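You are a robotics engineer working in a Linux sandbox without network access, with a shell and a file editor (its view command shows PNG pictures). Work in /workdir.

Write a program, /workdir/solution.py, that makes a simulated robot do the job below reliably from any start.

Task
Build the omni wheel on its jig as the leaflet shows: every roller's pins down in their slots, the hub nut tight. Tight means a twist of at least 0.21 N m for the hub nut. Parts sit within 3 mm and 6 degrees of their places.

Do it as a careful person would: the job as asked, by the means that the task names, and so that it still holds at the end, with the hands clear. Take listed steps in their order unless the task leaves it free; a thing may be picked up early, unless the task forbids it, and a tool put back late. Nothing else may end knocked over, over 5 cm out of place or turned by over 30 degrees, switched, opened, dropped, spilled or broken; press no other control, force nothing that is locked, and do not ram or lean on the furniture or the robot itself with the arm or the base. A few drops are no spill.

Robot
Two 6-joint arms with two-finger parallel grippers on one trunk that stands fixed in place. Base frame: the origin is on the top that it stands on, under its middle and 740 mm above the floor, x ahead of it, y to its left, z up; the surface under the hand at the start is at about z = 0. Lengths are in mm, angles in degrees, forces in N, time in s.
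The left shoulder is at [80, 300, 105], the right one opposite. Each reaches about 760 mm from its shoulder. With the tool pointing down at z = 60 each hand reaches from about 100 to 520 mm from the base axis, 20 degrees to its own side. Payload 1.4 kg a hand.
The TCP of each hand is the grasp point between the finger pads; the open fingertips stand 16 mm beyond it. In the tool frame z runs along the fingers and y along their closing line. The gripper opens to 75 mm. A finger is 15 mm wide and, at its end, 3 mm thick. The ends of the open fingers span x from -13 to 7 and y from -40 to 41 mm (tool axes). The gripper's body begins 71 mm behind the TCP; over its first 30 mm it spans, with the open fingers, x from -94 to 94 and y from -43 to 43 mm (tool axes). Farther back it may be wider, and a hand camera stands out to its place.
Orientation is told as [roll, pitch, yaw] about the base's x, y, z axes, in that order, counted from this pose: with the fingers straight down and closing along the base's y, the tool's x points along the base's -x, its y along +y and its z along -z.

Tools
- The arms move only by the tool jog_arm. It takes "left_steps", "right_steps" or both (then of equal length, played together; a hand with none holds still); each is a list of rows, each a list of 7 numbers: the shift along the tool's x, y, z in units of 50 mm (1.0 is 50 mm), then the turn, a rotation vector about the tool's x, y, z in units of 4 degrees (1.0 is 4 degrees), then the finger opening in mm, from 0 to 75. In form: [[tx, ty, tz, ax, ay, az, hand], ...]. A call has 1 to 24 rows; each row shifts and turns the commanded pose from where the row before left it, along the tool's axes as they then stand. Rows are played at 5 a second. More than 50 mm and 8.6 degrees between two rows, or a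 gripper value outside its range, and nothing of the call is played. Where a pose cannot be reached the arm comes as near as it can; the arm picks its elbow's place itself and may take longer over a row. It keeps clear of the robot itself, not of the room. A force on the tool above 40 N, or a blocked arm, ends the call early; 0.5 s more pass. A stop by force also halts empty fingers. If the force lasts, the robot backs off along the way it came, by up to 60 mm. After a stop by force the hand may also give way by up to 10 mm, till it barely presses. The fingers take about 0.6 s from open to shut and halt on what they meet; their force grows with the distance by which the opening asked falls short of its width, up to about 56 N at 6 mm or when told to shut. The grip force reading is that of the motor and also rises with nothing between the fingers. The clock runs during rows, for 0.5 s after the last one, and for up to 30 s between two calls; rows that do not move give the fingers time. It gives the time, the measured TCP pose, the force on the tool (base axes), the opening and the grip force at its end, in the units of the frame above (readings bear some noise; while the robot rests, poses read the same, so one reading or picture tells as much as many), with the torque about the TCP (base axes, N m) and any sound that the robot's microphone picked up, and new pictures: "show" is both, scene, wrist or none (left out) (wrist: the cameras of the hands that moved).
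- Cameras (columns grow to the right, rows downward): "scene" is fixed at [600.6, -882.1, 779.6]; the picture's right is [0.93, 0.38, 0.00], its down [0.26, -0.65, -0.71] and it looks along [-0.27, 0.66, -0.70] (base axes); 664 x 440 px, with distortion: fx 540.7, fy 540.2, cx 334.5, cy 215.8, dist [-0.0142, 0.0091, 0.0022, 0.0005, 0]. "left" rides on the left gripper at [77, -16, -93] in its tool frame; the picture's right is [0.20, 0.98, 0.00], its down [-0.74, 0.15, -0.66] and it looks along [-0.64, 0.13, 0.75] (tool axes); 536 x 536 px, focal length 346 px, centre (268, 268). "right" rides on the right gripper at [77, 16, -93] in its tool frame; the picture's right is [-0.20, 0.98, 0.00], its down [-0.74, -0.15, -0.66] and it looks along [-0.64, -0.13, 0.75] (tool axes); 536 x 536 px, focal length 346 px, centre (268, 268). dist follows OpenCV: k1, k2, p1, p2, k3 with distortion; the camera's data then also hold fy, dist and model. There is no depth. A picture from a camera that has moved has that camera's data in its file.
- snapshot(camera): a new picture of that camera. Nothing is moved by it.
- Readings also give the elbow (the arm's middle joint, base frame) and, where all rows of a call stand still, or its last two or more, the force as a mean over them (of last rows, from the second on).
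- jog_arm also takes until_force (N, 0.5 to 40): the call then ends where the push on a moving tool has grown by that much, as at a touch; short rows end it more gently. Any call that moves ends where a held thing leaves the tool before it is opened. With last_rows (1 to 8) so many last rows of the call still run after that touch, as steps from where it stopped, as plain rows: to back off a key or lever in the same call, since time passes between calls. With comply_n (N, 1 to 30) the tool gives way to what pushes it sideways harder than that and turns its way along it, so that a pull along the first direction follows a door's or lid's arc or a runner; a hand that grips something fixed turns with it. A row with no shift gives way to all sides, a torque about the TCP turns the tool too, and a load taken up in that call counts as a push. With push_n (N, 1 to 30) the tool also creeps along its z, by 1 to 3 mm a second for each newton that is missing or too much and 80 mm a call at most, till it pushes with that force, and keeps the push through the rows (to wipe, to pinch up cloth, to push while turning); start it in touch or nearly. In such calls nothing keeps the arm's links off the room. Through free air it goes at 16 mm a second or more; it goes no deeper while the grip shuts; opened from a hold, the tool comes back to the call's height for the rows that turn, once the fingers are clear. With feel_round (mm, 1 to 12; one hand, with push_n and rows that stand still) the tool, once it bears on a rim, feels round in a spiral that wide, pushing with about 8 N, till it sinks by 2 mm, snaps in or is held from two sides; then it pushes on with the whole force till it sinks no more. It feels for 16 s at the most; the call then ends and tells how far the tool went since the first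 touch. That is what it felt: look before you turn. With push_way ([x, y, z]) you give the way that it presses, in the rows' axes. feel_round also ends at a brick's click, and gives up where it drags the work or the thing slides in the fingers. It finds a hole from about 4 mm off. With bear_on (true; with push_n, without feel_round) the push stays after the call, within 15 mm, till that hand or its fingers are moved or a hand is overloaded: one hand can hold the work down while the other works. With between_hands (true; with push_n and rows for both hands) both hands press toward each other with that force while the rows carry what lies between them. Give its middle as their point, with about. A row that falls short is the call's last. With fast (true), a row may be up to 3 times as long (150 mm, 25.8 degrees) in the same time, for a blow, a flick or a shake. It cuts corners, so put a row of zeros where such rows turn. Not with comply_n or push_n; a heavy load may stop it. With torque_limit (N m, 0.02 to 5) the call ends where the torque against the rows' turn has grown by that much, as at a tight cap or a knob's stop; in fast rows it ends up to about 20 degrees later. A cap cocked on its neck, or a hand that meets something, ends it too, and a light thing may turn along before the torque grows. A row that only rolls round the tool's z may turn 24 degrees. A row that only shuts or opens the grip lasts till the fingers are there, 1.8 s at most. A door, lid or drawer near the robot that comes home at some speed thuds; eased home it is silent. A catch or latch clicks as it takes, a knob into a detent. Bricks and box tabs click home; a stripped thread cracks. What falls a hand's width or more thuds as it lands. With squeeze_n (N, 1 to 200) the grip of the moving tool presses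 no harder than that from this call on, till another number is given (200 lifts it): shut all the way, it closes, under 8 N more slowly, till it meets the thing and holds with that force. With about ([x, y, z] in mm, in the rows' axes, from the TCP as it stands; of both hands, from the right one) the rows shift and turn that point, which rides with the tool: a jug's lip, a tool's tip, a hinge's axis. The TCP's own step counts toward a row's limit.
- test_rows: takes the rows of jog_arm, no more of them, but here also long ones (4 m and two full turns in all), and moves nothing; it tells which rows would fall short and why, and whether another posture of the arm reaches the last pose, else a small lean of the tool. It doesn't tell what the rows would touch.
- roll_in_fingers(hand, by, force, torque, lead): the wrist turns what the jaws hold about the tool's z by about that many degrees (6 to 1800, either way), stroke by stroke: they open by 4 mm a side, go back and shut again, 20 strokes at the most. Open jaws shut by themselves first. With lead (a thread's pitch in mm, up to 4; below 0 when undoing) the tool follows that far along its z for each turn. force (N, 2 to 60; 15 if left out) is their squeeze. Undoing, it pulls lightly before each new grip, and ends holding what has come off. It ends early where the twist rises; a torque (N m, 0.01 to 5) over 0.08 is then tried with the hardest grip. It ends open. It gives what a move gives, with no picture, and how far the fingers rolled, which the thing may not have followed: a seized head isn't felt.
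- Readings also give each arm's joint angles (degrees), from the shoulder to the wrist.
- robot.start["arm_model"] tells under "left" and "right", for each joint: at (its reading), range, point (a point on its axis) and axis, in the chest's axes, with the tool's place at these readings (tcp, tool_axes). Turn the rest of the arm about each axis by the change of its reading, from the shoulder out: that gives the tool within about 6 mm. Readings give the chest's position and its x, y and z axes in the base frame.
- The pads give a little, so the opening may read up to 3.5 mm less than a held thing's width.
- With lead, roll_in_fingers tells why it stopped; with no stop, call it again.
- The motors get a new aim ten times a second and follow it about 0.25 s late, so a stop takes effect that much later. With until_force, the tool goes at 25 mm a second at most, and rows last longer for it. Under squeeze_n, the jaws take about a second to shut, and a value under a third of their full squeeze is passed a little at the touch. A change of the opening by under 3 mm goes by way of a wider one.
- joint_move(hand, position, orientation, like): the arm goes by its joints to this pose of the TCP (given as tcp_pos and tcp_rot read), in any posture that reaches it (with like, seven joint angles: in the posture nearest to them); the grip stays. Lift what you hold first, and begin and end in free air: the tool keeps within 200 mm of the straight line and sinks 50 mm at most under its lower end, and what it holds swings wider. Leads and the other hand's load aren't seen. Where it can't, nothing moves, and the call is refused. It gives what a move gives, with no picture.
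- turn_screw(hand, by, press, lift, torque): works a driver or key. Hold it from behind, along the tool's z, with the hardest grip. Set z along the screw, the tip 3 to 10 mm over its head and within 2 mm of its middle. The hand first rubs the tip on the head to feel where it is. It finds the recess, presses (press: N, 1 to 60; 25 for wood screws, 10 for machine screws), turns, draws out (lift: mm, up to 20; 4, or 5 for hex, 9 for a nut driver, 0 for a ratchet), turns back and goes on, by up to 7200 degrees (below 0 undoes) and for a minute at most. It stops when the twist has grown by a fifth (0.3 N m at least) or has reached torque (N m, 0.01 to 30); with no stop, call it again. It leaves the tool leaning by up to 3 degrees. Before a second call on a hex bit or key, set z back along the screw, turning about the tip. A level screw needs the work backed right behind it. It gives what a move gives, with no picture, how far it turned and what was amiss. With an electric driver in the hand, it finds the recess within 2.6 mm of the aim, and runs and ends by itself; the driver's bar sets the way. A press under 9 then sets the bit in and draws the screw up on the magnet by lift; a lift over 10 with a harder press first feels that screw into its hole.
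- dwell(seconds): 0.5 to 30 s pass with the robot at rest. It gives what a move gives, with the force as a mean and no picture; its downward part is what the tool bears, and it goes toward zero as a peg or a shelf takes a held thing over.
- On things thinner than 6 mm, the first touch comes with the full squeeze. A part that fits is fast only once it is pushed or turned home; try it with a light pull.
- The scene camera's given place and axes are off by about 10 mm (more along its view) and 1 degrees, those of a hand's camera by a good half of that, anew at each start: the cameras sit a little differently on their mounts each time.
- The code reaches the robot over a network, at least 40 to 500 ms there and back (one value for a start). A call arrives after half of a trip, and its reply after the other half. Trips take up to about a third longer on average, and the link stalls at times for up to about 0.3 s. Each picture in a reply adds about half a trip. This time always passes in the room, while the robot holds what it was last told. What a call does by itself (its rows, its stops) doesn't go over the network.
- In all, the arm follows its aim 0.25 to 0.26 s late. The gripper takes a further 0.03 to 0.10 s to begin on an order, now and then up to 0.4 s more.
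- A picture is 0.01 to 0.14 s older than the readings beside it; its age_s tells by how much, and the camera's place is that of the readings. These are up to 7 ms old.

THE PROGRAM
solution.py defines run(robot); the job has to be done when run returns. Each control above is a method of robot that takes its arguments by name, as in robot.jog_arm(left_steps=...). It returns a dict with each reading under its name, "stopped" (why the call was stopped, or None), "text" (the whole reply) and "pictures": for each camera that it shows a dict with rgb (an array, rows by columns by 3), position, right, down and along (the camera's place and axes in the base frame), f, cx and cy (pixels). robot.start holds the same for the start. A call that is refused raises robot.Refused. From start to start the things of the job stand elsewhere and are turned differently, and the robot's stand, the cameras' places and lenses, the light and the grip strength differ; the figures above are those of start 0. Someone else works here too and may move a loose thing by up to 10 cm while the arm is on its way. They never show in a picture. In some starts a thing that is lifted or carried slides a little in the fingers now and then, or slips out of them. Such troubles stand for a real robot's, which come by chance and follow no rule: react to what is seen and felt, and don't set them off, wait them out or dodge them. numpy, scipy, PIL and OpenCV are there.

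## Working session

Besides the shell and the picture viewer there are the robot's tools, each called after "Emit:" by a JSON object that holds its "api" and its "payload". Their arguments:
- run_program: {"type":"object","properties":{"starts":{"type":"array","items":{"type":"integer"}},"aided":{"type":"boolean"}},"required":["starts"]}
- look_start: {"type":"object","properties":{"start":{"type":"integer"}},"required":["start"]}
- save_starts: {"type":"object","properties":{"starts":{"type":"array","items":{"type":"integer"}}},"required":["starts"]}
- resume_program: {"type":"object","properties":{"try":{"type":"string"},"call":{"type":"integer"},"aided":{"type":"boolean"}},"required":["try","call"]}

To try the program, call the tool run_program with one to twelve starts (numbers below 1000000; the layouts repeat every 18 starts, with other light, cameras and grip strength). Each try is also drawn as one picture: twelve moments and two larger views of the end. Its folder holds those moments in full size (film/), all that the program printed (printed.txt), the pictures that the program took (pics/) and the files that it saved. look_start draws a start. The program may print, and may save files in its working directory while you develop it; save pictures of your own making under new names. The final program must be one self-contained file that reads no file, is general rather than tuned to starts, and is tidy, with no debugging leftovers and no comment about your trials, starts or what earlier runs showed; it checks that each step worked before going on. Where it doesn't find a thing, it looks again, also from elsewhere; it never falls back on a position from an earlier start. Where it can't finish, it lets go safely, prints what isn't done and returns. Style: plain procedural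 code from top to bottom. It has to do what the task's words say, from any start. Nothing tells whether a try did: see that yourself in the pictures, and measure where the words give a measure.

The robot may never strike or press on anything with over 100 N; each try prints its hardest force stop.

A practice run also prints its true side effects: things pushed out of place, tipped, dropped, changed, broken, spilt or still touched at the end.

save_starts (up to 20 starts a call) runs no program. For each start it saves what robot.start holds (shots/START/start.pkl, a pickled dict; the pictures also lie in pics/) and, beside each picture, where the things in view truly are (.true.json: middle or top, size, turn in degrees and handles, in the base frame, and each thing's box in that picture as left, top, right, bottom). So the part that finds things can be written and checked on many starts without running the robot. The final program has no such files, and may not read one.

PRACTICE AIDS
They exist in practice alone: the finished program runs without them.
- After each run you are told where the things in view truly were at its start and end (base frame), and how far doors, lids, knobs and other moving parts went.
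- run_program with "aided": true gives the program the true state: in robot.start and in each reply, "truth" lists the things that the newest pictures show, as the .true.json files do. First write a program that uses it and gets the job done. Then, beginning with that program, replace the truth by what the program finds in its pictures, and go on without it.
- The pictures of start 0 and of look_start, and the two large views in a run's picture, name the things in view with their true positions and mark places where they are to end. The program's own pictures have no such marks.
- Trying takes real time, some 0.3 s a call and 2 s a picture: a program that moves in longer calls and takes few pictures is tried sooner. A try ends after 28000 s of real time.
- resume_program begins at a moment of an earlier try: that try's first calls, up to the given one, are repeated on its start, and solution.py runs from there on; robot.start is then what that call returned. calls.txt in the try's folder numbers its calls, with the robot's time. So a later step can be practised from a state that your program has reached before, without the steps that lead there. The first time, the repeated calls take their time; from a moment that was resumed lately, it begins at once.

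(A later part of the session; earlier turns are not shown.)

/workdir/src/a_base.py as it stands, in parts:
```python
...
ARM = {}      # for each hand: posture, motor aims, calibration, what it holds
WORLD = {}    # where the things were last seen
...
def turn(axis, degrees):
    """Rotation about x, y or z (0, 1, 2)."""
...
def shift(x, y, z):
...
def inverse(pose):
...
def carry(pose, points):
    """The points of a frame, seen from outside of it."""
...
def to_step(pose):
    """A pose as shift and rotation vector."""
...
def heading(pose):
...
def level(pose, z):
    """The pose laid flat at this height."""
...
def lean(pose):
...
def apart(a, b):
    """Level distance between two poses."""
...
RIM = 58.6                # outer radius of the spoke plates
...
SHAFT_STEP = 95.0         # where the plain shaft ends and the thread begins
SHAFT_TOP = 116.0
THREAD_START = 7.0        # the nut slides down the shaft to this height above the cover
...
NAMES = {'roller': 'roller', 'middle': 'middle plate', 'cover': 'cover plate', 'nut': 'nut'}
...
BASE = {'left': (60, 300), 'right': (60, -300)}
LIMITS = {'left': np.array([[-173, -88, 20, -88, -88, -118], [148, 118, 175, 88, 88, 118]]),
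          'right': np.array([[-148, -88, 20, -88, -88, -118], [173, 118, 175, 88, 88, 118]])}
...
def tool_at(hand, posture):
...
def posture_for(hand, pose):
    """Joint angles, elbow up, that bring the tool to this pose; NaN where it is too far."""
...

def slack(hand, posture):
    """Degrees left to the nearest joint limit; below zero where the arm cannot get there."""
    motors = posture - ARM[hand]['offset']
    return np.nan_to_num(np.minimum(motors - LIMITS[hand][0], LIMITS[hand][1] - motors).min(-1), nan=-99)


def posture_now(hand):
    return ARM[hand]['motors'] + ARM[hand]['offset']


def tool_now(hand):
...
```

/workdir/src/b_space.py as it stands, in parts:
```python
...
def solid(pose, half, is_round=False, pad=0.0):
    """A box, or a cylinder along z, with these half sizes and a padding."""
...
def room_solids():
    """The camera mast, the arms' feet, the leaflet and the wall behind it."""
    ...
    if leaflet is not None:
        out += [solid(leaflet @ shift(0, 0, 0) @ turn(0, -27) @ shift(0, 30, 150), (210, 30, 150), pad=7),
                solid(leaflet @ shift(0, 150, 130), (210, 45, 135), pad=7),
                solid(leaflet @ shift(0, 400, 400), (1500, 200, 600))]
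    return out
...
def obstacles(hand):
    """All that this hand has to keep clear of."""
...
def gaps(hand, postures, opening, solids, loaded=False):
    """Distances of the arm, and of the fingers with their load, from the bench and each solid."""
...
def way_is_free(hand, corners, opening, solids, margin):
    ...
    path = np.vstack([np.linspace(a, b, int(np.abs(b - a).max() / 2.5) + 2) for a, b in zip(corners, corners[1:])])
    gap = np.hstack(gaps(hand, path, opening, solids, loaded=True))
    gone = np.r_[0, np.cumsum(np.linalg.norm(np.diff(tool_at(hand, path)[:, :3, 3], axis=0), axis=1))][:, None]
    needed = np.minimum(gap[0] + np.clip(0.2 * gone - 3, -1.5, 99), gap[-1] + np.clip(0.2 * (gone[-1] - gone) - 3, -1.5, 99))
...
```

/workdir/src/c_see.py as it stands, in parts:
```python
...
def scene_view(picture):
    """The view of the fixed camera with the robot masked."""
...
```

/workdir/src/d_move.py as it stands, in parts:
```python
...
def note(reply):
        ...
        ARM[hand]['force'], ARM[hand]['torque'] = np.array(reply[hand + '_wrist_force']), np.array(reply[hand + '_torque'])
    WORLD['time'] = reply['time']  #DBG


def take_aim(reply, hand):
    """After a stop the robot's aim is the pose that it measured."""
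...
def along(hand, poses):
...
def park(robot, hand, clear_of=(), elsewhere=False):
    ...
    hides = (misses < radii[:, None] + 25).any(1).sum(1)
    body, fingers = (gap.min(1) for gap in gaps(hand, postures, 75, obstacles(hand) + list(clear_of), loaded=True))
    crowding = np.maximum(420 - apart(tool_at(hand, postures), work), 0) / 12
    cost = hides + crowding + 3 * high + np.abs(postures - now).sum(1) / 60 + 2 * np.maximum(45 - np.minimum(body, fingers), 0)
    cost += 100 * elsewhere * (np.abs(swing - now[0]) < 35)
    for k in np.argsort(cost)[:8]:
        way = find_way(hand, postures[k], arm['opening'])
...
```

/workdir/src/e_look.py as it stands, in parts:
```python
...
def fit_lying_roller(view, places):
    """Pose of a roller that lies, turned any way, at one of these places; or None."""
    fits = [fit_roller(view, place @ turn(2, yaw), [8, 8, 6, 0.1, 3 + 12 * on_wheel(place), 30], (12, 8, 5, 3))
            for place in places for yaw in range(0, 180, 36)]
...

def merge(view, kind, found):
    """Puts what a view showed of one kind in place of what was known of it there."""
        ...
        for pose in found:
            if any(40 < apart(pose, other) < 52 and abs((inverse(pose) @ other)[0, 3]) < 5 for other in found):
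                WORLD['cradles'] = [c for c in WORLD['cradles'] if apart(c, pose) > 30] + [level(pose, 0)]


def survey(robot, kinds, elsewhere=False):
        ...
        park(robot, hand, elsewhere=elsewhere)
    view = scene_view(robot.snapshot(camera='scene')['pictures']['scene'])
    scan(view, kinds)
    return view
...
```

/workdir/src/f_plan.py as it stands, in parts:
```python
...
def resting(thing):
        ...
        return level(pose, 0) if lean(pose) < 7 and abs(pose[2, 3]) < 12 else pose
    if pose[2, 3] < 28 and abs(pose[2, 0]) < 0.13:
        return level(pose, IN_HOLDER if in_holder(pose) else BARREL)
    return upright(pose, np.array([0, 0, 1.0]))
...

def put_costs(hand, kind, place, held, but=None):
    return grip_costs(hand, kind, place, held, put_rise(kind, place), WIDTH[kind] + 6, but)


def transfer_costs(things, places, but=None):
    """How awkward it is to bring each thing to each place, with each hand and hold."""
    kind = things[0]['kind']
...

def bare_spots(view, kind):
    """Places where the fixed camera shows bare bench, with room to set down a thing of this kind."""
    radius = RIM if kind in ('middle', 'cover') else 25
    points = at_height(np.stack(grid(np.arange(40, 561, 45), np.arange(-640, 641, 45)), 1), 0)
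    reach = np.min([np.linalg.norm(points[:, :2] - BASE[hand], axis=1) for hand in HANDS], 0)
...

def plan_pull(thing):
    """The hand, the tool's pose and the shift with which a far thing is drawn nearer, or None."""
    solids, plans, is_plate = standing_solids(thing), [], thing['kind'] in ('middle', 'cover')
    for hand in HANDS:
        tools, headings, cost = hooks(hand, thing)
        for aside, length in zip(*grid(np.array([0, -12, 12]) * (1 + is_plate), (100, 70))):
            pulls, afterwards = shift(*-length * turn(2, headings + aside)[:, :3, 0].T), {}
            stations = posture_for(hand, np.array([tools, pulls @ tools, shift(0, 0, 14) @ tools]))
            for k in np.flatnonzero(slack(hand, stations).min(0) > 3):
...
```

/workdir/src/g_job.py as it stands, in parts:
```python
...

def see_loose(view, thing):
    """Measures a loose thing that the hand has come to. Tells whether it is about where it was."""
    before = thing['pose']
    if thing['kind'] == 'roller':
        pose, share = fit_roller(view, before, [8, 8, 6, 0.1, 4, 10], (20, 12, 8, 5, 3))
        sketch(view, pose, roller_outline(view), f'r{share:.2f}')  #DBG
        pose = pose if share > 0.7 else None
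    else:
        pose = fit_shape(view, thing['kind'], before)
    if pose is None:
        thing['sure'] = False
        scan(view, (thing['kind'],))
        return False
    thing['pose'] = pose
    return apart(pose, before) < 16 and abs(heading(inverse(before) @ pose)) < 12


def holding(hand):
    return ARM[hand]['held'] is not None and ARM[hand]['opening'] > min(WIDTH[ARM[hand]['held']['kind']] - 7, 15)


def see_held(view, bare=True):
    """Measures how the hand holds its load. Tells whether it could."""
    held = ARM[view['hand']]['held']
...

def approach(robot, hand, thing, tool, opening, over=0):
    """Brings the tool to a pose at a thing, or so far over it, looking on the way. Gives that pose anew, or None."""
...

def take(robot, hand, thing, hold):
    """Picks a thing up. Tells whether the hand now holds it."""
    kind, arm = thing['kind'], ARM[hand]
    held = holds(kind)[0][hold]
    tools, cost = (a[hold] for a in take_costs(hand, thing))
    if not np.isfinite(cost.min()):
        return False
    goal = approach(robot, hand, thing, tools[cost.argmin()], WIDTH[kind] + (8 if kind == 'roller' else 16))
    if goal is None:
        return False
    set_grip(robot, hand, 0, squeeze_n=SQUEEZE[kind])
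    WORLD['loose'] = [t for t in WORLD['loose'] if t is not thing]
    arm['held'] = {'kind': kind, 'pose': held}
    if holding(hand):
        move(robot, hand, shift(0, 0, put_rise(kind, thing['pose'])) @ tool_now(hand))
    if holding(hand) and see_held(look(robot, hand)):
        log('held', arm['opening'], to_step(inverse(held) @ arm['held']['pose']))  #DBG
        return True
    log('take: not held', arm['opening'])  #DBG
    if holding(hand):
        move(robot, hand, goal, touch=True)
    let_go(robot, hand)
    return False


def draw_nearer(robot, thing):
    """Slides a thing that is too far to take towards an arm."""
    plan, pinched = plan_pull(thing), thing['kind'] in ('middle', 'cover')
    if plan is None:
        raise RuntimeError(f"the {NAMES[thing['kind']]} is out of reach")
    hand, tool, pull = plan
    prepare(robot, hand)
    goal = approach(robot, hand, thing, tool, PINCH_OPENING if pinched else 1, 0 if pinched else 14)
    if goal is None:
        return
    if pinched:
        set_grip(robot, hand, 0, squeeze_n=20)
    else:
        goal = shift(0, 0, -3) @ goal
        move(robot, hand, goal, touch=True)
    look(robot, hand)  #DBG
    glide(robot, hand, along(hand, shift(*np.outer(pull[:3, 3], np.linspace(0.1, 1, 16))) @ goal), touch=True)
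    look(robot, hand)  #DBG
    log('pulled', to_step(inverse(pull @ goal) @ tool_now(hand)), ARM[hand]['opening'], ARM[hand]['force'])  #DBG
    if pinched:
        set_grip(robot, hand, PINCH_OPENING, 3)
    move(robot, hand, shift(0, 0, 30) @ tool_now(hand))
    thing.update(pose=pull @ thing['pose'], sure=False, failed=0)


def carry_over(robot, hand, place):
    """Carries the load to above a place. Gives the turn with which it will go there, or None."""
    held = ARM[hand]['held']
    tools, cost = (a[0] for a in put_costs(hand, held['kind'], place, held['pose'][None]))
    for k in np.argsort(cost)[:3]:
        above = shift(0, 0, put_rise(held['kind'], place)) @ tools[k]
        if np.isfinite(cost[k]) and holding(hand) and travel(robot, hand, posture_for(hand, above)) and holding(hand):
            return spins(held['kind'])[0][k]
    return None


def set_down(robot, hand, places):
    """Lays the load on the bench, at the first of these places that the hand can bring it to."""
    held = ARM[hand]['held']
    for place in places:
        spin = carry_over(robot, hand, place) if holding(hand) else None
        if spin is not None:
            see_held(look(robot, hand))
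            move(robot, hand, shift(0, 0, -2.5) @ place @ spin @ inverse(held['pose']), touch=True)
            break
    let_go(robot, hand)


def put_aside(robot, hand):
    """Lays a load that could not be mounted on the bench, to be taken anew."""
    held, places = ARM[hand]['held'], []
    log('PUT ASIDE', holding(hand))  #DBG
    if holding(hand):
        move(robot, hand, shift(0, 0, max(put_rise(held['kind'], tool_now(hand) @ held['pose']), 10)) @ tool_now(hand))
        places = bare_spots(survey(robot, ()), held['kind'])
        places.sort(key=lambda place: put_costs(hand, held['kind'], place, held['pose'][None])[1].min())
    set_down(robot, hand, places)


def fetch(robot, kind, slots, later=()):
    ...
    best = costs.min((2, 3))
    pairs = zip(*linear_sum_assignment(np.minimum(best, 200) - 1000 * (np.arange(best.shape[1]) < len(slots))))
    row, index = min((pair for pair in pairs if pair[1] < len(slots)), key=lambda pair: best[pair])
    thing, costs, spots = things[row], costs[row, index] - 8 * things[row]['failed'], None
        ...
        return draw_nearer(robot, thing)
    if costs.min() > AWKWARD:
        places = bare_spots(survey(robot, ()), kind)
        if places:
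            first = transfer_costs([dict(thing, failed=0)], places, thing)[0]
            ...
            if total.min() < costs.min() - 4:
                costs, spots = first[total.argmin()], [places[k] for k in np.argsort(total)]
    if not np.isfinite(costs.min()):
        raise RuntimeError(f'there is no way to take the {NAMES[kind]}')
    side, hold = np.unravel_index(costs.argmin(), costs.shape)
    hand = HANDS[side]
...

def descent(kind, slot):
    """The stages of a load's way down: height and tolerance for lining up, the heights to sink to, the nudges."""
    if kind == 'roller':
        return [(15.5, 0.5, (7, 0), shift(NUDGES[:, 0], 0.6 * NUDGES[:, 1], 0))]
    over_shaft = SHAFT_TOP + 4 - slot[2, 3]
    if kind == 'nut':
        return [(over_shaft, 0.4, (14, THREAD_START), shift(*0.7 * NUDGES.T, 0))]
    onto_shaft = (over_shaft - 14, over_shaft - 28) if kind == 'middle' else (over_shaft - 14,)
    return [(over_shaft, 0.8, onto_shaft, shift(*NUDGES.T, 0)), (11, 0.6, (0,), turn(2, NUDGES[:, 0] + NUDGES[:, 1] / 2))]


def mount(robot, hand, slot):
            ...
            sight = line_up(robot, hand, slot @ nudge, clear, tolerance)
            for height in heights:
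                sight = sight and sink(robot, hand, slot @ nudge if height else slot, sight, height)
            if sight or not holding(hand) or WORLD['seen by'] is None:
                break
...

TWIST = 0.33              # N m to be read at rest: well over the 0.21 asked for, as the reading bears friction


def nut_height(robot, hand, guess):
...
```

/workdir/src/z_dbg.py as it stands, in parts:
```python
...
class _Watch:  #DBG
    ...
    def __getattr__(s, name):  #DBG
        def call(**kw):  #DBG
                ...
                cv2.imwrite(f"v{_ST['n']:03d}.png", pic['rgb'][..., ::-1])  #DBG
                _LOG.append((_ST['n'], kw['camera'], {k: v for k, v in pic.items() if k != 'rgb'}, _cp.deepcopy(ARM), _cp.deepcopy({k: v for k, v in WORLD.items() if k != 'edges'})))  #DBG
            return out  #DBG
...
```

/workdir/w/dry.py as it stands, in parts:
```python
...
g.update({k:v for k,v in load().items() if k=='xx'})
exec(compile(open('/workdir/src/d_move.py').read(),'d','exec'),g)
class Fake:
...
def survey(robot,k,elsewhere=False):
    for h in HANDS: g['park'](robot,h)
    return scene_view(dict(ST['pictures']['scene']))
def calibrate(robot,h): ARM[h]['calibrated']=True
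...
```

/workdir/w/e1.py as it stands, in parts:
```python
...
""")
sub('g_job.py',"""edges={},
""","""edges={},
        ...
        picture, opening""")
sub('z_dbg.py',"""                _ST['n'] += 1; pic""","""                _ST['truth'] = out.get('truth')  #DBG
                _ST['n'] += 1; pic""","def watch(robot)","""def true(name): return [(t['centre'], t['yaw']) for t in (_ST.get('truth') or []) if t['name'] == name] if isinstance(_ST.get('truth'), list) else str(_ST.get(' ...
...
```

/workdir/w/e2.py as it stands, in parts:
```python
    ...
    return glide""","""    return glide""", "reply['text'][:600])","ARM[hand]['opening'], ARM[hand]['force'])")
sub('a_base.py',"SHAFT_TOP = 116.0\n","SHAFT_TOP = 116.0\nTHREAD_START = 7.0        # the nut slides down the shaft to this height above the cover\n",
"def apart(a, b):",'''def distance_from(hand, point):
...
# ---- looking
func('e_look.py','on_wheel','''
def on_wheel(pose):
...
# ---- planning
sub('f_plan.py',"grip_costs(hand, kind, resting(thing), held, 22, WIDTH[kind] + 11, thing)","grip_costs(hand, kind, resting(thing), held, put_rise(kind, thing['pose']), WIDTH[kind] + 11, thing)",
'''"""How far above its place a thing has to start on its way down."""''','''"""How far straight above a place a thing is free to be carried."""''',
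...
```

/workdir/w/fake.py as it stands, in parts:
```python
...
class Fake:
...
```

```bash
cd /workdir/w; cat > e3.py <<'E'
from ed import *
func('a_base.py','slack','''
def slack(hand, posture):
    """Degrees left till a joint's limit, or till the camera or the wrist comes too near the arm's own shoulder."""
    motors = posture - ARM[hand]['offset']
    to_limits = np.minimum(motors - LIMITS[hand][0], LIMITS[hand][1] - motors)
    out = carry(tool_at(hand, motors), np.array([[82, 0, -99], [-44, 0, -166.0]]))[..., :2] - BASE[hand]
    to_shoulder = (np.linalg.norm(out, axis=-1) - [88, 60]) / 3
    return np.nan_to_num(np.minimum(to_limits.min(-1), to_shoulder.min(-1)), nan=-99)
''')
sub('b_space.py',"solid(leaflet @ shift(0, 0, 0) @ turn","solid(leaflet @ turn","shift(0, 400, 400), (1500, 200, 600))","shift(0, 360, 400), (1500, 200, 600))",
"""    gap = np.hstack(gaps(hand, path, opening, solids, loaded=True))
""","""    room = slack(hand, path)
    if room.min() < min(room[0], room[-1], 2) - 1:
        return False
    gap = np.hstack(gaps(hand, path, opening, solids, loaded=True))
""")
sub('d_move.py',"""    body, fingers = (gap.min(1) for gap in gaps(hand, postures, 75, obstacles(hand) + list(clear_of), loaded=True))
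""","""    room = np.hstack(gaps(hand, postures, 75, obstacles(hand) + list(clear_of), loaded=True)).min(1)
    walled = np.hstack(gaps(hand, postures, 75, room_solids())).min(1) < 0
    passed = (swing - now[0]) * (swing[:, None] - swing) > 0
""","""    cost = hides + crowding + 3 * high + np.abs(postures - now).sum(1) / 60 + 2 * np.maximum(45 - np.minimum(body, fingers), 0)
    cost += 100 * elsewhere * (np.abs(swing - now[0]) < 35)
""","""    cost = hides + crowding + 3 * high + np.abs(postures - now).sum(1) / 60 + 2 * np.maximum(45 - room, 0)
    cost += 2 * (passed & walled).sum(1) + 100 * elsewhere * (np.abs(swing - now[0]) < 35)
""","    WORLD['time'] = reply['time']  #DBG\n","""    WORLD['time'] = reply['time']  #DBG
    for k in reply:  #DBG
        if any(w in k for w in ('sound', 'heard', 'micro')): log('SOUND', k, reply[k])  #DBG
""")
# rollers off the wheel lie level; rows move together
sub('e_look.py',"[8, 8, 6, 0.1, 3 + 12 * on_wheel(place), 30]","[8, 8, 6, 0.1, 15 if on_wheel(place) else 0.3, 30]",
"""            if any(40 < apart(pose, other) < 52 and abs((inverse(pose) @ other)[0, 3]) < 5 for other in found):
                WORLD['cradles'] = [c for c in WORLD['cradles'] if apart(c, pose) > 30] + [level(pose, 0)]
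""","""            others = [cradle for cradle in WORLD['cradles'] if apart(cradle, pose) > 38]
            if len(others) < len(WORLD['cradles']) or any(40 < apart(pose, other) < 52 and in_row(pose, other) for other in found):
                WORLD['cradles'] = others + [level(pose, 0)]
""","def merge(",'''def in_row(roller, pose):
    """Whether a place is in the same holder as a roller."""
    return (np.abs((inverse(roller) @ pose)[:2, 3]) < [8, 200]).all()


def merge(''',
"""    view = scene_view(robot.snapshot(camera='scene')['pictures']['scene'])
""","""    view = WORLD['scene'] = scene_view(robot.snapshot(camera='scene')['pictures']['scene'])
""")
sub('z_dbg.py',"if k != 'edges'}","if k not in ('edges', 'scene')}")
sub('f_plan.py',"""    if pose[2, 3] < 28 and abs(pose[2, 0]) < 0.13:
""","""    if not on_wheel(pose):
""","""def put_costs(hand, kind, place, held, but=None):
    return grip_costs(hand, kind, place, held, put_rise(kind, place), WIDTH[kind] + 6, but)
""",'''def put_costs(hand, kind, place, held, but=None):
    """As grip_costs, for laying a thing down. A plate held at a slant would hide the wheel from the camera."""
    tools, cost = grip_costs(hand, kind, place, held, put_rise(kind, place), WIDTH[kind] + 6, but)
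    blind = kind in ('middle', 'cover') and on_wheel(place)
    return tools, cost + 25 * blind * (lean(held) < 167)[:, None]
''',"def bare_spots(view, kind):","def bare_spots(kind):","    radius = RIM if kind in ('middle', 'cover') else 25\n","    view, radius = WORLD['scene'], RIM if kind in ('middle', 'cover') else 25\n",
'''def plan_pull(thing):
    """The hand, the tool's pose and the shift with which a far thing is drawn nearer, or None."""
''','''def plan_pull(thing, short):
    """The hand, the tool's pose and the shift that draw a far thing nearer, or None. The arm may fall so far short."""
''',"""        tools, headings, cost = hooks(hand, thing)
""","""        tools, headings, cost = hooks(hand, thing)
        reached = shift(*-short * turn(2, headings)[:, :3, 0].T) @ tools
""","np.array([tools, pulls @ tools, shift(0, 0, 14) @ tools])","np.array([reached, pulls @ tools, shift(0, 0, 14 * (not is_plate)) @ reached])")
func('g_job.py','see_loose','''
def see_loose(view, thing):
    """Measures a loose thing that the hand has come to. Tells whether it is about where it was."""
    before = thing['pose']
    if thing['kind'] == 'roller':
        pose, share = fit_roller(view, before, [8, 8, 6, 0.1, 6 if on_wheel(before) else 0.3, 10], (20, 12, 8, 5, 3))
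        sketch(view, pose, roller_outline(view), f'r{share:.2f}')  #DBG
        pose = pose if share > 0.7 else None
    else:
        pose = fit_shape(view, thing['kind'], before)
    if pose is None:
        thing['sure'] = False
        scan(view, (thing['kind'],))
        return False
    if thing['kind'] == 'roller' and in_holder(before):
        moved = shift(*(pose - before)[:2, 3], 0)
        WORLD['cradles'] = [moved @ cradle if in_row(before, cradle) else cradle for cradle in WORLD['cradles']]
        for other in WORLD['loose']:
            if other['kind'] == 'roller' and in_row(before, other['pose']):
                other['pose'] = moved @ other['pose']
    thing['pose'] = pose
    return apart(pose, before) < 16 and abs(heading(inverse(before) @ pose)) < 12
''')
func('g_job.py','approach','''
def approach(robot, hand, thing, tool, opening, back, over):
    """Brings the tool near a pose at a thing: so far back along the fingers and so far over it.

    Gives that pose as the thing is seen from there, or None.
    """
    grip = inverse(resting(thing)) @ tool
    hovers = posture_for(hand, shift(0, 0, over) @ tool @ shift(0, 0, -np.arange(44 - over // 2, 20, -4)))
    thing['failed'] += 1
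    if not travel(robot, hand, hovers[np.argmax(slack(hand, hovers) > 2)], opening):
        return None
    for nearer in (True, False):
        if not see_loose(look(robot, hand), thing):
            log('take: not where it was')  #DBG
            return None
        goal = (thing['pose'] if lean(thing['pose']) > 7 else level(thing['pose'], thing['pose'][2, 3])) @ grip
        log('take', thing['kind'], to_step(inverse(goal) @ tool_now(hand)), 'at', thing['pose'][:3, 3], thing['pose'][2, :3])  #DBG
        if nearer:
            move(robot, hand, shift(0, 0, over) @ goal @ shift(0, 0, -back))
    return goal


def close_in(robot, hand, goal):
    """Brings the fingertips the last bit of the way."""
    pinch = shift(*(goal @ [0, 0, 11, 1])[:3])
    if np.linalg.norm((goal - tool_now(hand))[:3, 3]) > 12:
        move(robot, hand, goal)
    settle_on(robot, hand, pinch, inverse(goal) @ pinch, 0.9, 4)
    log('take settled', to_step(inverse(pinch) @ tool_now(hand) @ inverse(goal) @ pinch), posture_now(hand))  #DBG
''')
func('g_job.py','take','''
def take(robot, hand, thing, hold):
    """Picks a thing up. Tells whether the hand now holds it."""
    kind, arm = thing['kind'], ARM[hand]
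    held = holds(kind)[0][hold]
    tools, cost = (a[hold] for a in take_costs(hand, thing))
    if not np.isfinite(cost.min()):
        return False
    spare, back, over = (8, 20, 0) if kind == 'roller' else (16, 0, 8)
    goal = approach(robot, hand, thing, tools[cost.argmin()], WIDTH[kind] + spare, back, over)
    if goal is None:
        return False
    close_in(robot, hand, goal)
    set_grip(robot, hand, 0, squeeze_n=SQUEEZE[kind])
    WORLD['loose'] = [t for t in WORLD['loose'] if t is not thing]
    arm['held'], goal = {'kind': kind, 'pose': held}, tool_now(hand)
    if holding(hand):
        move(robot, hand, shift(0, 0, put_rise(kind, thing['pose'])) @ goal)
    if holding(hand) and see_held(look(robot, hand)):
        log('held', arm['opening'], to_step(inverse(held) @ arm['held']['pose']))  #DBG
        arm['held']['from'] = goal @ arm['held']['pose']
        return True
    log('take: not held', arm['opening'])  #DBG
    if holding(hand):
        move(robot, hand, goal, touch=True)
    let_go(robot, hand)
    return False
''')
func('g_job.py','draw_nearer','''
def draw_nearer(robot, thing):
    """Slides a thing that is too far to take towards an arm. Seen from afar, it may seem farther than it is."""
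    plan = plan_pull(thing, 0) or plan_pull(thing, 12) or plan_pull(thing, 24)
    if plan is None:
        raise RuntimeError(f"the {NAMES[thing['kind']]} is out of reach")
    (hand, tool, pull), pinched = plan, thing['kind'] in ('middle', 'cover')
    prepare(robot, hand)
    goal = approach(robot, hand, thing, tool, PINCH_OPENING if pinched else 1, 20, 0 if pinched else 14)
    if goal is None:
        return
    if pinched:
        close_in(robot, hand, goal)
        set_grip(robot, hand, 0, squeeze_n=20)
        goal = tool_now(hand)
    else:
        move(robot, hand, shift(0, 0, 14) @ goal)
        goal = shift(0, 0, -3) @ goal
        move(robot, hand, goal, touch=True)
    look(robot, hand)  #DBG
    glide(robot, hand, along(hand, shift(*np.outer(pull[:3, 3], np.linspace(0.1, 1, 16))) @ goal), touch=True)
    look(robot, hand)  #DBG
    log('pulled', to_step(inverse(pull @ goal) @ tool_now(hand)), ARM[hand]['opening'], ARM[hand]['force'])  #DBG
    if pinched:
        set_grip(robot, hand, PINCH_OPENING, 3)
    move(robot, hand, shift(0, 0, 30) @ tool_now(hand))
    thing.update(pose=pull @ thing['pose'], sure=False, failed=0)
''')
func('g_job.py','carry_over','''
def carry_over(robot, hand, place):
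    """Carries the load to above a place. Gives the turn with which it will go there, or None."""
    held = ARM[hand]['held']
    tools, cost = (a[0] for a in put_costs(hand, held['kind'], place, held['pose'][None]))
    for k in np.argsort(cost)[:3]:
        above = shift(0, 0, put_rise(held['kind'], place)) @ tools[k]
        if np.isfinite(cost[k]) and holding(hand) and travel(robot, hand, posture_for(hand, above)) and holding(hand):
            return spins(held['kind'])[0][k]
    return None
''')
func('g_job.py','set_down','''
def set_down(robot, hand, places):
    """Lays the load at the first of these places that the hand can bring it to, or else back where it was taken."""
    held = ARM[hand]['held']
    for place in places:
        spin = carry_over(robot, hand, place)
        if spin is not None:
            place = place @ spin
            break
    else:
        place = held['from']
        above = posture_for(hand, shift(0, 0, put_rise(held['kind'], place)) @ place @ inverse(held['pose']))
        if holding(hand) and not (slack(hand, above) > 0 and travel(robot, hand, above)) and holding(hand):
            raise RuntimeError(f"the {NAMES[held['kind']]} cannot be laid down")
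    if holding(hand):
        settle_on(robot, hand, shift(0, 0, put_rise(held['kind'], place)) @ place, held['pose'], 1)
        see_held(look(robot, hand))
        move(robot, hand, shift(0, 0, -2) @ place @ inverse(held['pose']), shake=TREMOR, touch=True)
        look(robot, hand)  #DBG
    let_go(robot, hand)
    look(robot, hand)  #DBG
''')
func('g_job.py','put_aside','''
def put_aside(robot, hand):
    """Lays a load that could not be mounted on the bench, or a roller back in its holder, to be taken anew."""
    held, places = ARM[hand]['held'], []
    log('PUT ASIDE', holding(hand))  #DBG
    if holding(hand):
        move(robot, hand, shift(0, 0, max(put_rise(held['kind'], tool_now(hand) @ held['pose']), 10)) @ tool_now(hand))
    if holding(hand) and not (held['kind'] == 'roller' and in_holder(held['from'])):
        places = sorted(bare_spots(held['kind']), key=lambda place: put_costs(hand, held['kind'], place, held['pose'][None])[1].min())
    set_down(robot, hand, places[:6])
''')
sub('g_job.py',"""    pairs = zip(*linear_sum_assignment(np.minimum(best, 200) - 1000 * (np.arange(best.shape[1]) < len(slots))))
""","""    due = np.arange(best.shape[1]) < len(slots)
    pairs = zip(*linear_sum_assignment(np.minimum(best, 200) * (1 + 0.1 * due) - 1000 * due))
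""","""    if costs.min() > AWKWARD:
        places = bare_spots(survey(robot, ()), kind)
""","""    if costs.min() > AWKWARD * (4 if kind == 'roller' else 1):     # on the bare bench a roller may roll away
        survey(robot, ())
        places = bare_spots(kind)
""","""        raise RuntimeError(f'there is no way to take the {NAMES[kind]}')
""","""        log('NOPLAN')  #DBG
        for other in WORLD['loose']:
            if apart(other['pose'], thing['pose']) < 110:
                other.update(sure=False, failed=0)
        WORLD['cradles'] = [cradle for cradle in WORLD['cradles'] if not 10 < apart(cradle, thing['pose']) < 110]
        return None
""","[places[k] for k in np.argsort(total)]","[places[k] for k in np.argsort(total)[:6]]")
func('g_job.py','sink','''
def sink(robot, hand, slot, sight, height, limit):
    """Lowers the load to this height. Gives the last measurement, or None if it stays above the limit."""
    for wiggle in (1, 1.5, 2)[:2 if height else 3]:
        target, point, miss = sight
        goal = target @ shift(0, 0, height - wiggle + (height > 0))
        way = straight(hand, goal @ inverse(point), 6) if miss[2] - height > 12 else [solve(hand, goal, point, SHOULDER_AND_WRIST)]
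        glide(robot, hand, way, shake=TREMOR * wiggle, touch=True)
        log('  sink', height, wiggle)  #DBG
        if not holding(hand):
            break
        sight = measure(robot, hand, slot, bare=False)
        if sight[2][2] < (limit if height or wiggle > 1 else 2.2):
            return sight
    return None
''')
func('g_job.py','descent','''
def descent(kind, slot):
    """The stages of a load's way down: height and tolerance for lining up, the heights to sink to with their limits, the nudges."""
    if kind == 'roller':
        return [(15.5, 0.5, [(7, 10.5), (0, 4)], shift(NUDGES[:, 0], 0.6 * NUDGES[:, 1], 0))]
    tip, step = SHAFT_TOP - slot[2, 3], SHAFT_STEP - slot[2, 3]
    if kind == 'nut':
        return [(tip + 4, 0.4, [(tip - 4.5, tip - 2), (THREAD_START, THREAD_START + 4)], shift(*0.7 * NUDGES.T, 0))]
    onto_shaft = [(tip - 10, tip - 5)] + [(step - 4, step - 1)] * (kind == 'middle')
    return [(tip + 4, 0.8, onto_shaft, shift(*NUDGES.T, 0)), (11, 0.6, [(0, 2.2)], turn(2, NUDGES[:, 0] + NUDGES[:, 1] / 2))]
''')
sub('g_job.py',"""            for height in heights:
                sight = sight and sink(robot, hand, slot @ nudge if height else slot, sight, height)
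""","""            for height, limit in heights:
                sight = sight and sink(robot, hand, slot @ nudge if height else slot, sight, height, limit)
""","TWIST = 0.33              # N m to be read at rest: well over the 0.21 asked for, as the reading bears friction\n","TWIST = 0.33              # N m to be read at rest: well over the 0.21 asked for, as the reading bears friction\nTWIST = 0.62  #DBG\n")
E
python3 e3.py; python3 build.py; sed -i "s/    return scene_view(dict(ST\['pictures'\]\['scene'\]))/    WORLD['scene']=scene_view(dict(ST['pictures']['scene']));return WORLD['scene']/" dry.py; (timeout 570 python3 dry.py "[5,13,0,1,2,3,4,6,7]" > /tmp/d1 2>&1 &  timeout 570 python3 dry.py "[15,16,8,9,10,11,12,14,17]" > /tmp/d2 2>&1; wait); cat /tmp/d1 /tmp/d2 | cut -c1-200
```

```text
2049 lines
Not finished: the nut does not get tight. Still to mount: 0 rollers and no plate; the nut is not tight.
5 sim 1249s calls 549 pics 162 cpu 20 r0 r2 r2 r3 r2 minf pulled m37 r1 r3 r4 r10 r14 c29 n6
Traceback (most recent call last):
  File "/workdir/src/g_job.py", line 502, in run
    print(f'The wheel is built; the nut took a twist of {build(robot):.2f} N m.')
                                                         ~~~~~^^^^^^^
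  File "/workdir/src/g_job.py", line 497, in build
    return tighten_nut(robot)
  File "/workdir/src/g_job.py", line 456, in tighten_nut
    raise RuntimeError('the nut does not get tight')
RuntimeError: the nut does not get tight

Not finished: the nut does not get tight. Still to mount: 0 rollers and no plate; the nut is not tight.
13 sim 1171s calls 570 pics 152 cpu 18 r0 r0 r0 r0 r1 m3 r0 r2 r4 r13 r20 c31 R22 c2 n3
Traceback (most recent call last):
  File "/workdir/src/g_job.py", line 502, in run
    print(f'The wheel is built; the nut took a twist of {build(robot):.2f} N m.')
                                                         ~~~~~^^^^^^^
  File "/workdir/src/g_job.py", line 497, in build
    return tighten_nut(robot)
  File "/workdir/src/g_job.py", line 456, in tighten_nut
    raise RuntimeError('the nut does not get tight')
RuntimeError: the nut does not get tight

Not finished: the nut does not get tight. Still to mount: 0 rollers and no plate; the nut is not tight.
0 sim 1179s calls 574 pics 152 cpu 18 r0 r0 r0 r0 r1 m3 r0 r0 r1 r5 r7 c30 R19 c2 n6
Traceback (most recent call last):
  File "/workdir/src/g_job.py", line 502, in run
    print(f'The wheel is built; the nut took a twist of {build(robot):.2f} N m.')
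                                                         ~~~~~^^^^^^^
  File "/workdir/src/g_job.py", line 497, in build
    return tighten_nut(robot)
  File "/workdir/src/g_job.py", line 456, in tighten_nut
    raise RuntimeError('the nut does not get tight')
RuntimeError: the nut does not get tight

Not finished: the nut does not get tight. Still to mount: 0 rollers and no plate; the nut is not tight.
1 sim 1064s calls 502 pics 140 cpu 20 r0 r0 r0 r0 r0 m31 R31 r0 r0 r0 r0 r0 c0 n1
Traceback (most recent call last):
  File "/workdir/src/g_job.py", line 502, in run
    print(f'The wheel is built; the nut took a twist of {build(robot):.2f} N m.')
                                                         ~~~~~^^^^^^^
  File "/workdir/src/g_job.py", line 497, in build
    return tighten_nut(robot)
  File "/workdir/src/g_job.py", line 456, in tighten_nut
    raise RuntimeError('the nut does not get tight')
RuntimeError: the nut does not get tight

Not finished: the nut does not get tight. Still to mount: 0 rollers and no plate; the nut is not tight.
2 sim 1086s calls 506 pics 142 cpu 18 r0 r0 r0 r0 r0 m31 R32 r0 r0 r0 r0 r1 c0 n10
Traceback (most recent call last):
  File "/workdir/src/g_job.py", line 502, in run
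    print(f'The wheel is built; the nut took a twist of {build(robot):.2f} N m.')
                                                         ~~~~~^^^^^^^
  File "/workdir/src/g_job.py", line 497, in build
    return tighten_nut(robot)
  File "/workdir/src/g_job.py", line 456, in tighten_nut
    raise RuntimeError('the nut does not get tight')
RuntimeError: the nut does not get tight

Not finished: the nut does not get tight. Still to mount: 0 rollers and no plate; the nut is not tight.
3 sim 1100s calls 524 pics 142 cpu 21 r0 r0 r0 r0 r0 m34 R64 r0 r0 r1 r2 r2 c2 n2
Traceback (most recent call last):
  File "/workdir/src/g_job.py", line 502, in run
    print(f'The wheel is built; the nut took a twist of {build(robot):.2f} N m.')
                                                         ~~~~~^^^^^^^
  File "/workdir/src/g_job.py", line 497, in build
    return tighten_nut(robot)
  File "/workdir/src/g_job.py", line 456, in tighten_nut
    raise RuntimeError('the nut does not get tight')
RuntimeError: the nut does not get tight

Not finished: the nut does not get tight. Still to mount: 0 rollers and no plate; the nut is not tight.
4 sim 1095s calls 522 pics 142 cpu 21 r0 r0 r0 r0 r0 m2 r0 r0 r1 r1 r2 c2 n3
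Traceback (most recent call last):
  File "/workdir/src/g_job.py", line 502, in run
    print(f'The wheel is built; the nut took a twist of {build(robot):.2f} N m.')
                                                         ~~~~~^^^^^^^
  File "/workdir/src/g_job.py", line 497, in build
    return tighten_nut(robot)
  File "/workdir/src/g_job.py", line 456, in tighten_nut
    raise RuntimeError('the nut does not get tight')
RuntimeError: the nut does not get tight

Not finished: the nut does not get tight. Still to mount: 0 rollers and no plate; the nut is not tight.
6 sim 1049s calls 497 pics 141 cpu 22 r0 r0 r0 r0 r0 m2 r0 r0 r0 r0 r0 c1 n1
Traceback (most recent call last):
  File "/workdir/src/g_job.py", line 502, in run
    print(f'The wheel is built; the nut took a twist of {build(robot):.2f} N m.')
                                                         ~~~~~^^^^^^^
  File "/workdir/src/g_job.py", line 497, in build
    return tighten_nut(robot)
  File "/workdir/src/g_job.py", line 456, in tighten_nut
    raise RuntimeError('the nut does not get tight')
RuntimeError: the nut does not get tight

Not finished: the nut does not get tight. Still to mount: 0 rollers and no plate; the nut is not tight.
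7 sim 1105s calls 525 pics 142 cpu 25 r0 r0 r0 r0 r0 m28 R31 r0 r0 r1 r1 r9 c2 n2
Traceback (most recent call last):
  File "/workdir/src/g_job.py", line 502, in run
    print(f'The wheel is built; the nut took a twist of {build(robot):.2f} N m.')
                                                         ~~~~~^^^^^^^
  File "/workdir/src/g_job.py", line 497, in build
    return tighten_nut(robot)
  File "/workdir/src/g_job.py", line 456, in tighten_nut
    raise RuntimeError('the nut does not get tight')
RuntimeError: the nut does not get tight

Not finished: the nut does not get tight. Still to mount: 0 rollers and no plate; the nut is not tight.
15 sim 1320s calls 605 pics 164 cpu 22 r0 r1 r2 r4 r5 m29 r1 r6 r9 r11 r22 c29 ninf pulled n9
Traceback (most recent call last):
  File "/workdir/src/g_job.py", line 502, in run
    print(f'The wheel is built; the nut took a twist of {build(robot):.2f} N m.')
                                                         ~~~~~^^^^^^^
  File "/workdir/src/g_job.py", line 497, in build
    return tighten_nut(robot)
  File "/workdir/src/g_job.py", line 456, in tighten_nut
    raise RuntimeError('the nut does not get tight')
RuntimeError: the nut does not get tight

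Not finished: the nut does not get tight. Still to mount: 0 rollers and no plate; the nut is not tight.
16 sim 1218s calls 585 pics 157 cpu 20 r0 r0 r0 r0 r1 m3 r0 r1 r0 r6 r11 c28 R17 c3 ninf pulled n10
Traceback (most recent call last):
  File "/workdir/src/g_job.py", line 502, in run
    print(f'The wheel is built; the nut took a twist of {build(robot):.2f} N m.')
                                                         ~~~~~^^^^^^^
  File "/workdir/src/g_job.py", line 497, in build
    return tighten_nut(robot)
  File "/workdir/src/g_job.py", line 456, in tighten_nut
    raise RuntimeError('the nut does not get tight')
RuntimeError: the nut does not get tight

Not finished: the nut does not get tight. Still to mount: 0 rollers and no plate; the nut is not tight.
8 sim 1063s calls 502 pics 142 cpu 20 r0 r0 r0 r0 r7 m3 r1 r1 r2 r2 r3 c0 n1
Traceback (most recent call last):
  File "/workdir/src/g_job.py", line 502, in run
    print(f'The wheel is built; the nut took a twist of {build(robot):.2f} N m.')
                                                         ~~~~~^^^^^^^
  File "/workdir/src/g_job.py", line 497, in build
    return tighten_nut(robot)
  File "/workdir/src/g_job.py", line 456, in tighten_nut
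    raise RuntimeError('the nut does not get tight')
RuntimeError: the nut does not get tight

Not finished: the nut does not get tight. Still to mount: 0 rollers and no plate; the nut is not tight.
9 sim 1113s calls 514 pics 144 cpu 25 r0 r0 r0 r0 r3 NOWAY r3 m3 r0 r0 r6 r8 r6 c0 n4
Traceback (most recent call last):
  File "/workdir/src/g_job.py", line 502, in run
    print(f'The wheel is built; the nut took a twist of {build(robot):.2f} N m.')
                                                         ~~~~~^^^^^^^
  File "/workdir/src/g_job.py", line 497, in build
    return tighten_nut(robot)
  File "/workdir/src/g_job.py", line 456, in tighten_nut
    raise RuntimeError('the nut does not get tight')
RuntimeError: the nut does not get tight

Not finished: the nut does not get tight. Still to mount: 0 rollers and no plate; the nut is not tight.
10 sim 1095s calls 523 pics 142 cpu 22 r0 r0 r0 r0 r0 m28 R30 r0 r0 r1 r2 r6 c2 n5
Traceback (most recent call last):
  File "/workdir/src/g_job.py", line 502, in run
    print(f'The wheel is built; the nut took a twist of {build(robot):.2f} N m.')
                                                         ~~~~~^^^^^^^
  File "/workdir/src/g_job.py", line 497, in build
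    return tighten_nut(robot)
  File "/workdir/src/g_job.py", line 456, in tighten_nut
    raise RuntimeError('the nut does not get tight')
RuntimeError: the nut does not get tight

Not finished: the nut does not get tight. Still to mount: 0 rollers and no plate; the nut is not tight.
11 sim 1111s calls 529 pics 147 cpu 22 r0 r0 r0 r0 r0 m2 r0 r0 r2 r2 r9 c3 n2
Traceback (most recent call last):
  File "/workdir/src/g_job.py", line 502, in run
    print(f'The wheel is built; the nut took a twist of {build(robot):.2f} N m.')
                                                         ~~~~~^^^^^^^
  File "/workdir/src/g_job.py", line 497, in build
    return tighten_nut(robot)
  File "/workdir/src/g_job.py", line 456, in tighten_nut
    raise RuntimeError('the nut does not get tight')
RuntimeError: the nut does not get tight

Not finished: the nut does not get tight. Still to mount: 0 rollers and no plate; the nut is not tight.
12 sim 1210s calls 580 pics 154 cpu 24 r0 r0 r0 r0 r1 m3 r0 r1 r3 r4 r15 NOWAY r14 c33 R21 c2 n6
Traceback (most recent call last):
  File "/workdir/src/g_job.py", line 502, in run
    print(f'The wheel is built; the nut took a twist of {build(robot):.2f} N m.')
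                                                         ~~~~~^^^^^^^
  File "/workdir/src/g_job.py", line 497, in build
    return tighten_nut(robot)
  File "/workdir/src/g_job.py", line 456, in tighten_nut
    raise RuntimeError('the nut does not get tight')
RuntimeError: the nut does not get tight

Not finished: the nut does not get tight. Still to mount: 0 rollers and no plate; the nut is not tight.
14 sim 1110s calls 514 pics 147 cpu 20 r0 r0 r0 r0 r0 m1 r0 r0 r0 r0 r0 c28 R15 c1 n1
Traceback (most recent call last):
  File "/workdir/src/g_job.py", line 502, in run
    print(f'The wheel is built; the nut took a twist of {build(robot):.2f} N m.')
                                                         ~~~~~^^^^^^^
  File "/workdir/src/g_job.py", line 497, in build
    return tighten_nut(robot)
  File "/workdir/src/g_job.py", line 456, in tighten_nut
    raise RuntimeError('the nut does not get tight')
RuntimeError: the nut does not get tight

Not finished: the nut does not get tight. Still to mount: 0 rollers and no plate; the nut is not tight.
17 sim 1079s calls 503 pics 140 cpu 19 r0 r0 r0 r0 r1 m2 r0 r0 r0 r4 r5 c0 n1
Traceback (most recent call last):
  File "/workdir/src/g_job.py", line 502, in run
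    print(f'The wheel is built; the nut took a twist of {build(robot):.2f} N m.')
                                                         ~~~~~^^^^^^^
  File "/workdir/src/g_job.py", line 497, in build
    return tighten_nut(robot)
  File "/workdir/src/g_job.py", line 456, in tighten_nut
    raise RuntimeError('the nut does not get tight')
RuntimeError: the nut does not get tight
```

```bash
cd /workdir; ls; wc -l src/*.py; ls runs | tail -20
```

```text
pics
runs
shots
solution.py
src
start0
w
   199 src/a_base.py
   222 src/b_space.py
   384 src/c_see.py
   163 src/d_move.py
   355 src/e_look.py
   171 src/f_plan.py
   512 src/g_job.py
    42 src/z_dbg.py
  2048 total
008_start11
008_start3
009_start0
010_start1
011_start0
012_start0
013_start0
014_start0
015_start1
015_start11
015_start12
015_start14
015_start15
015_start16
015_start2
015_start3
015_start5
015_start6
015_start7
015_start9
```

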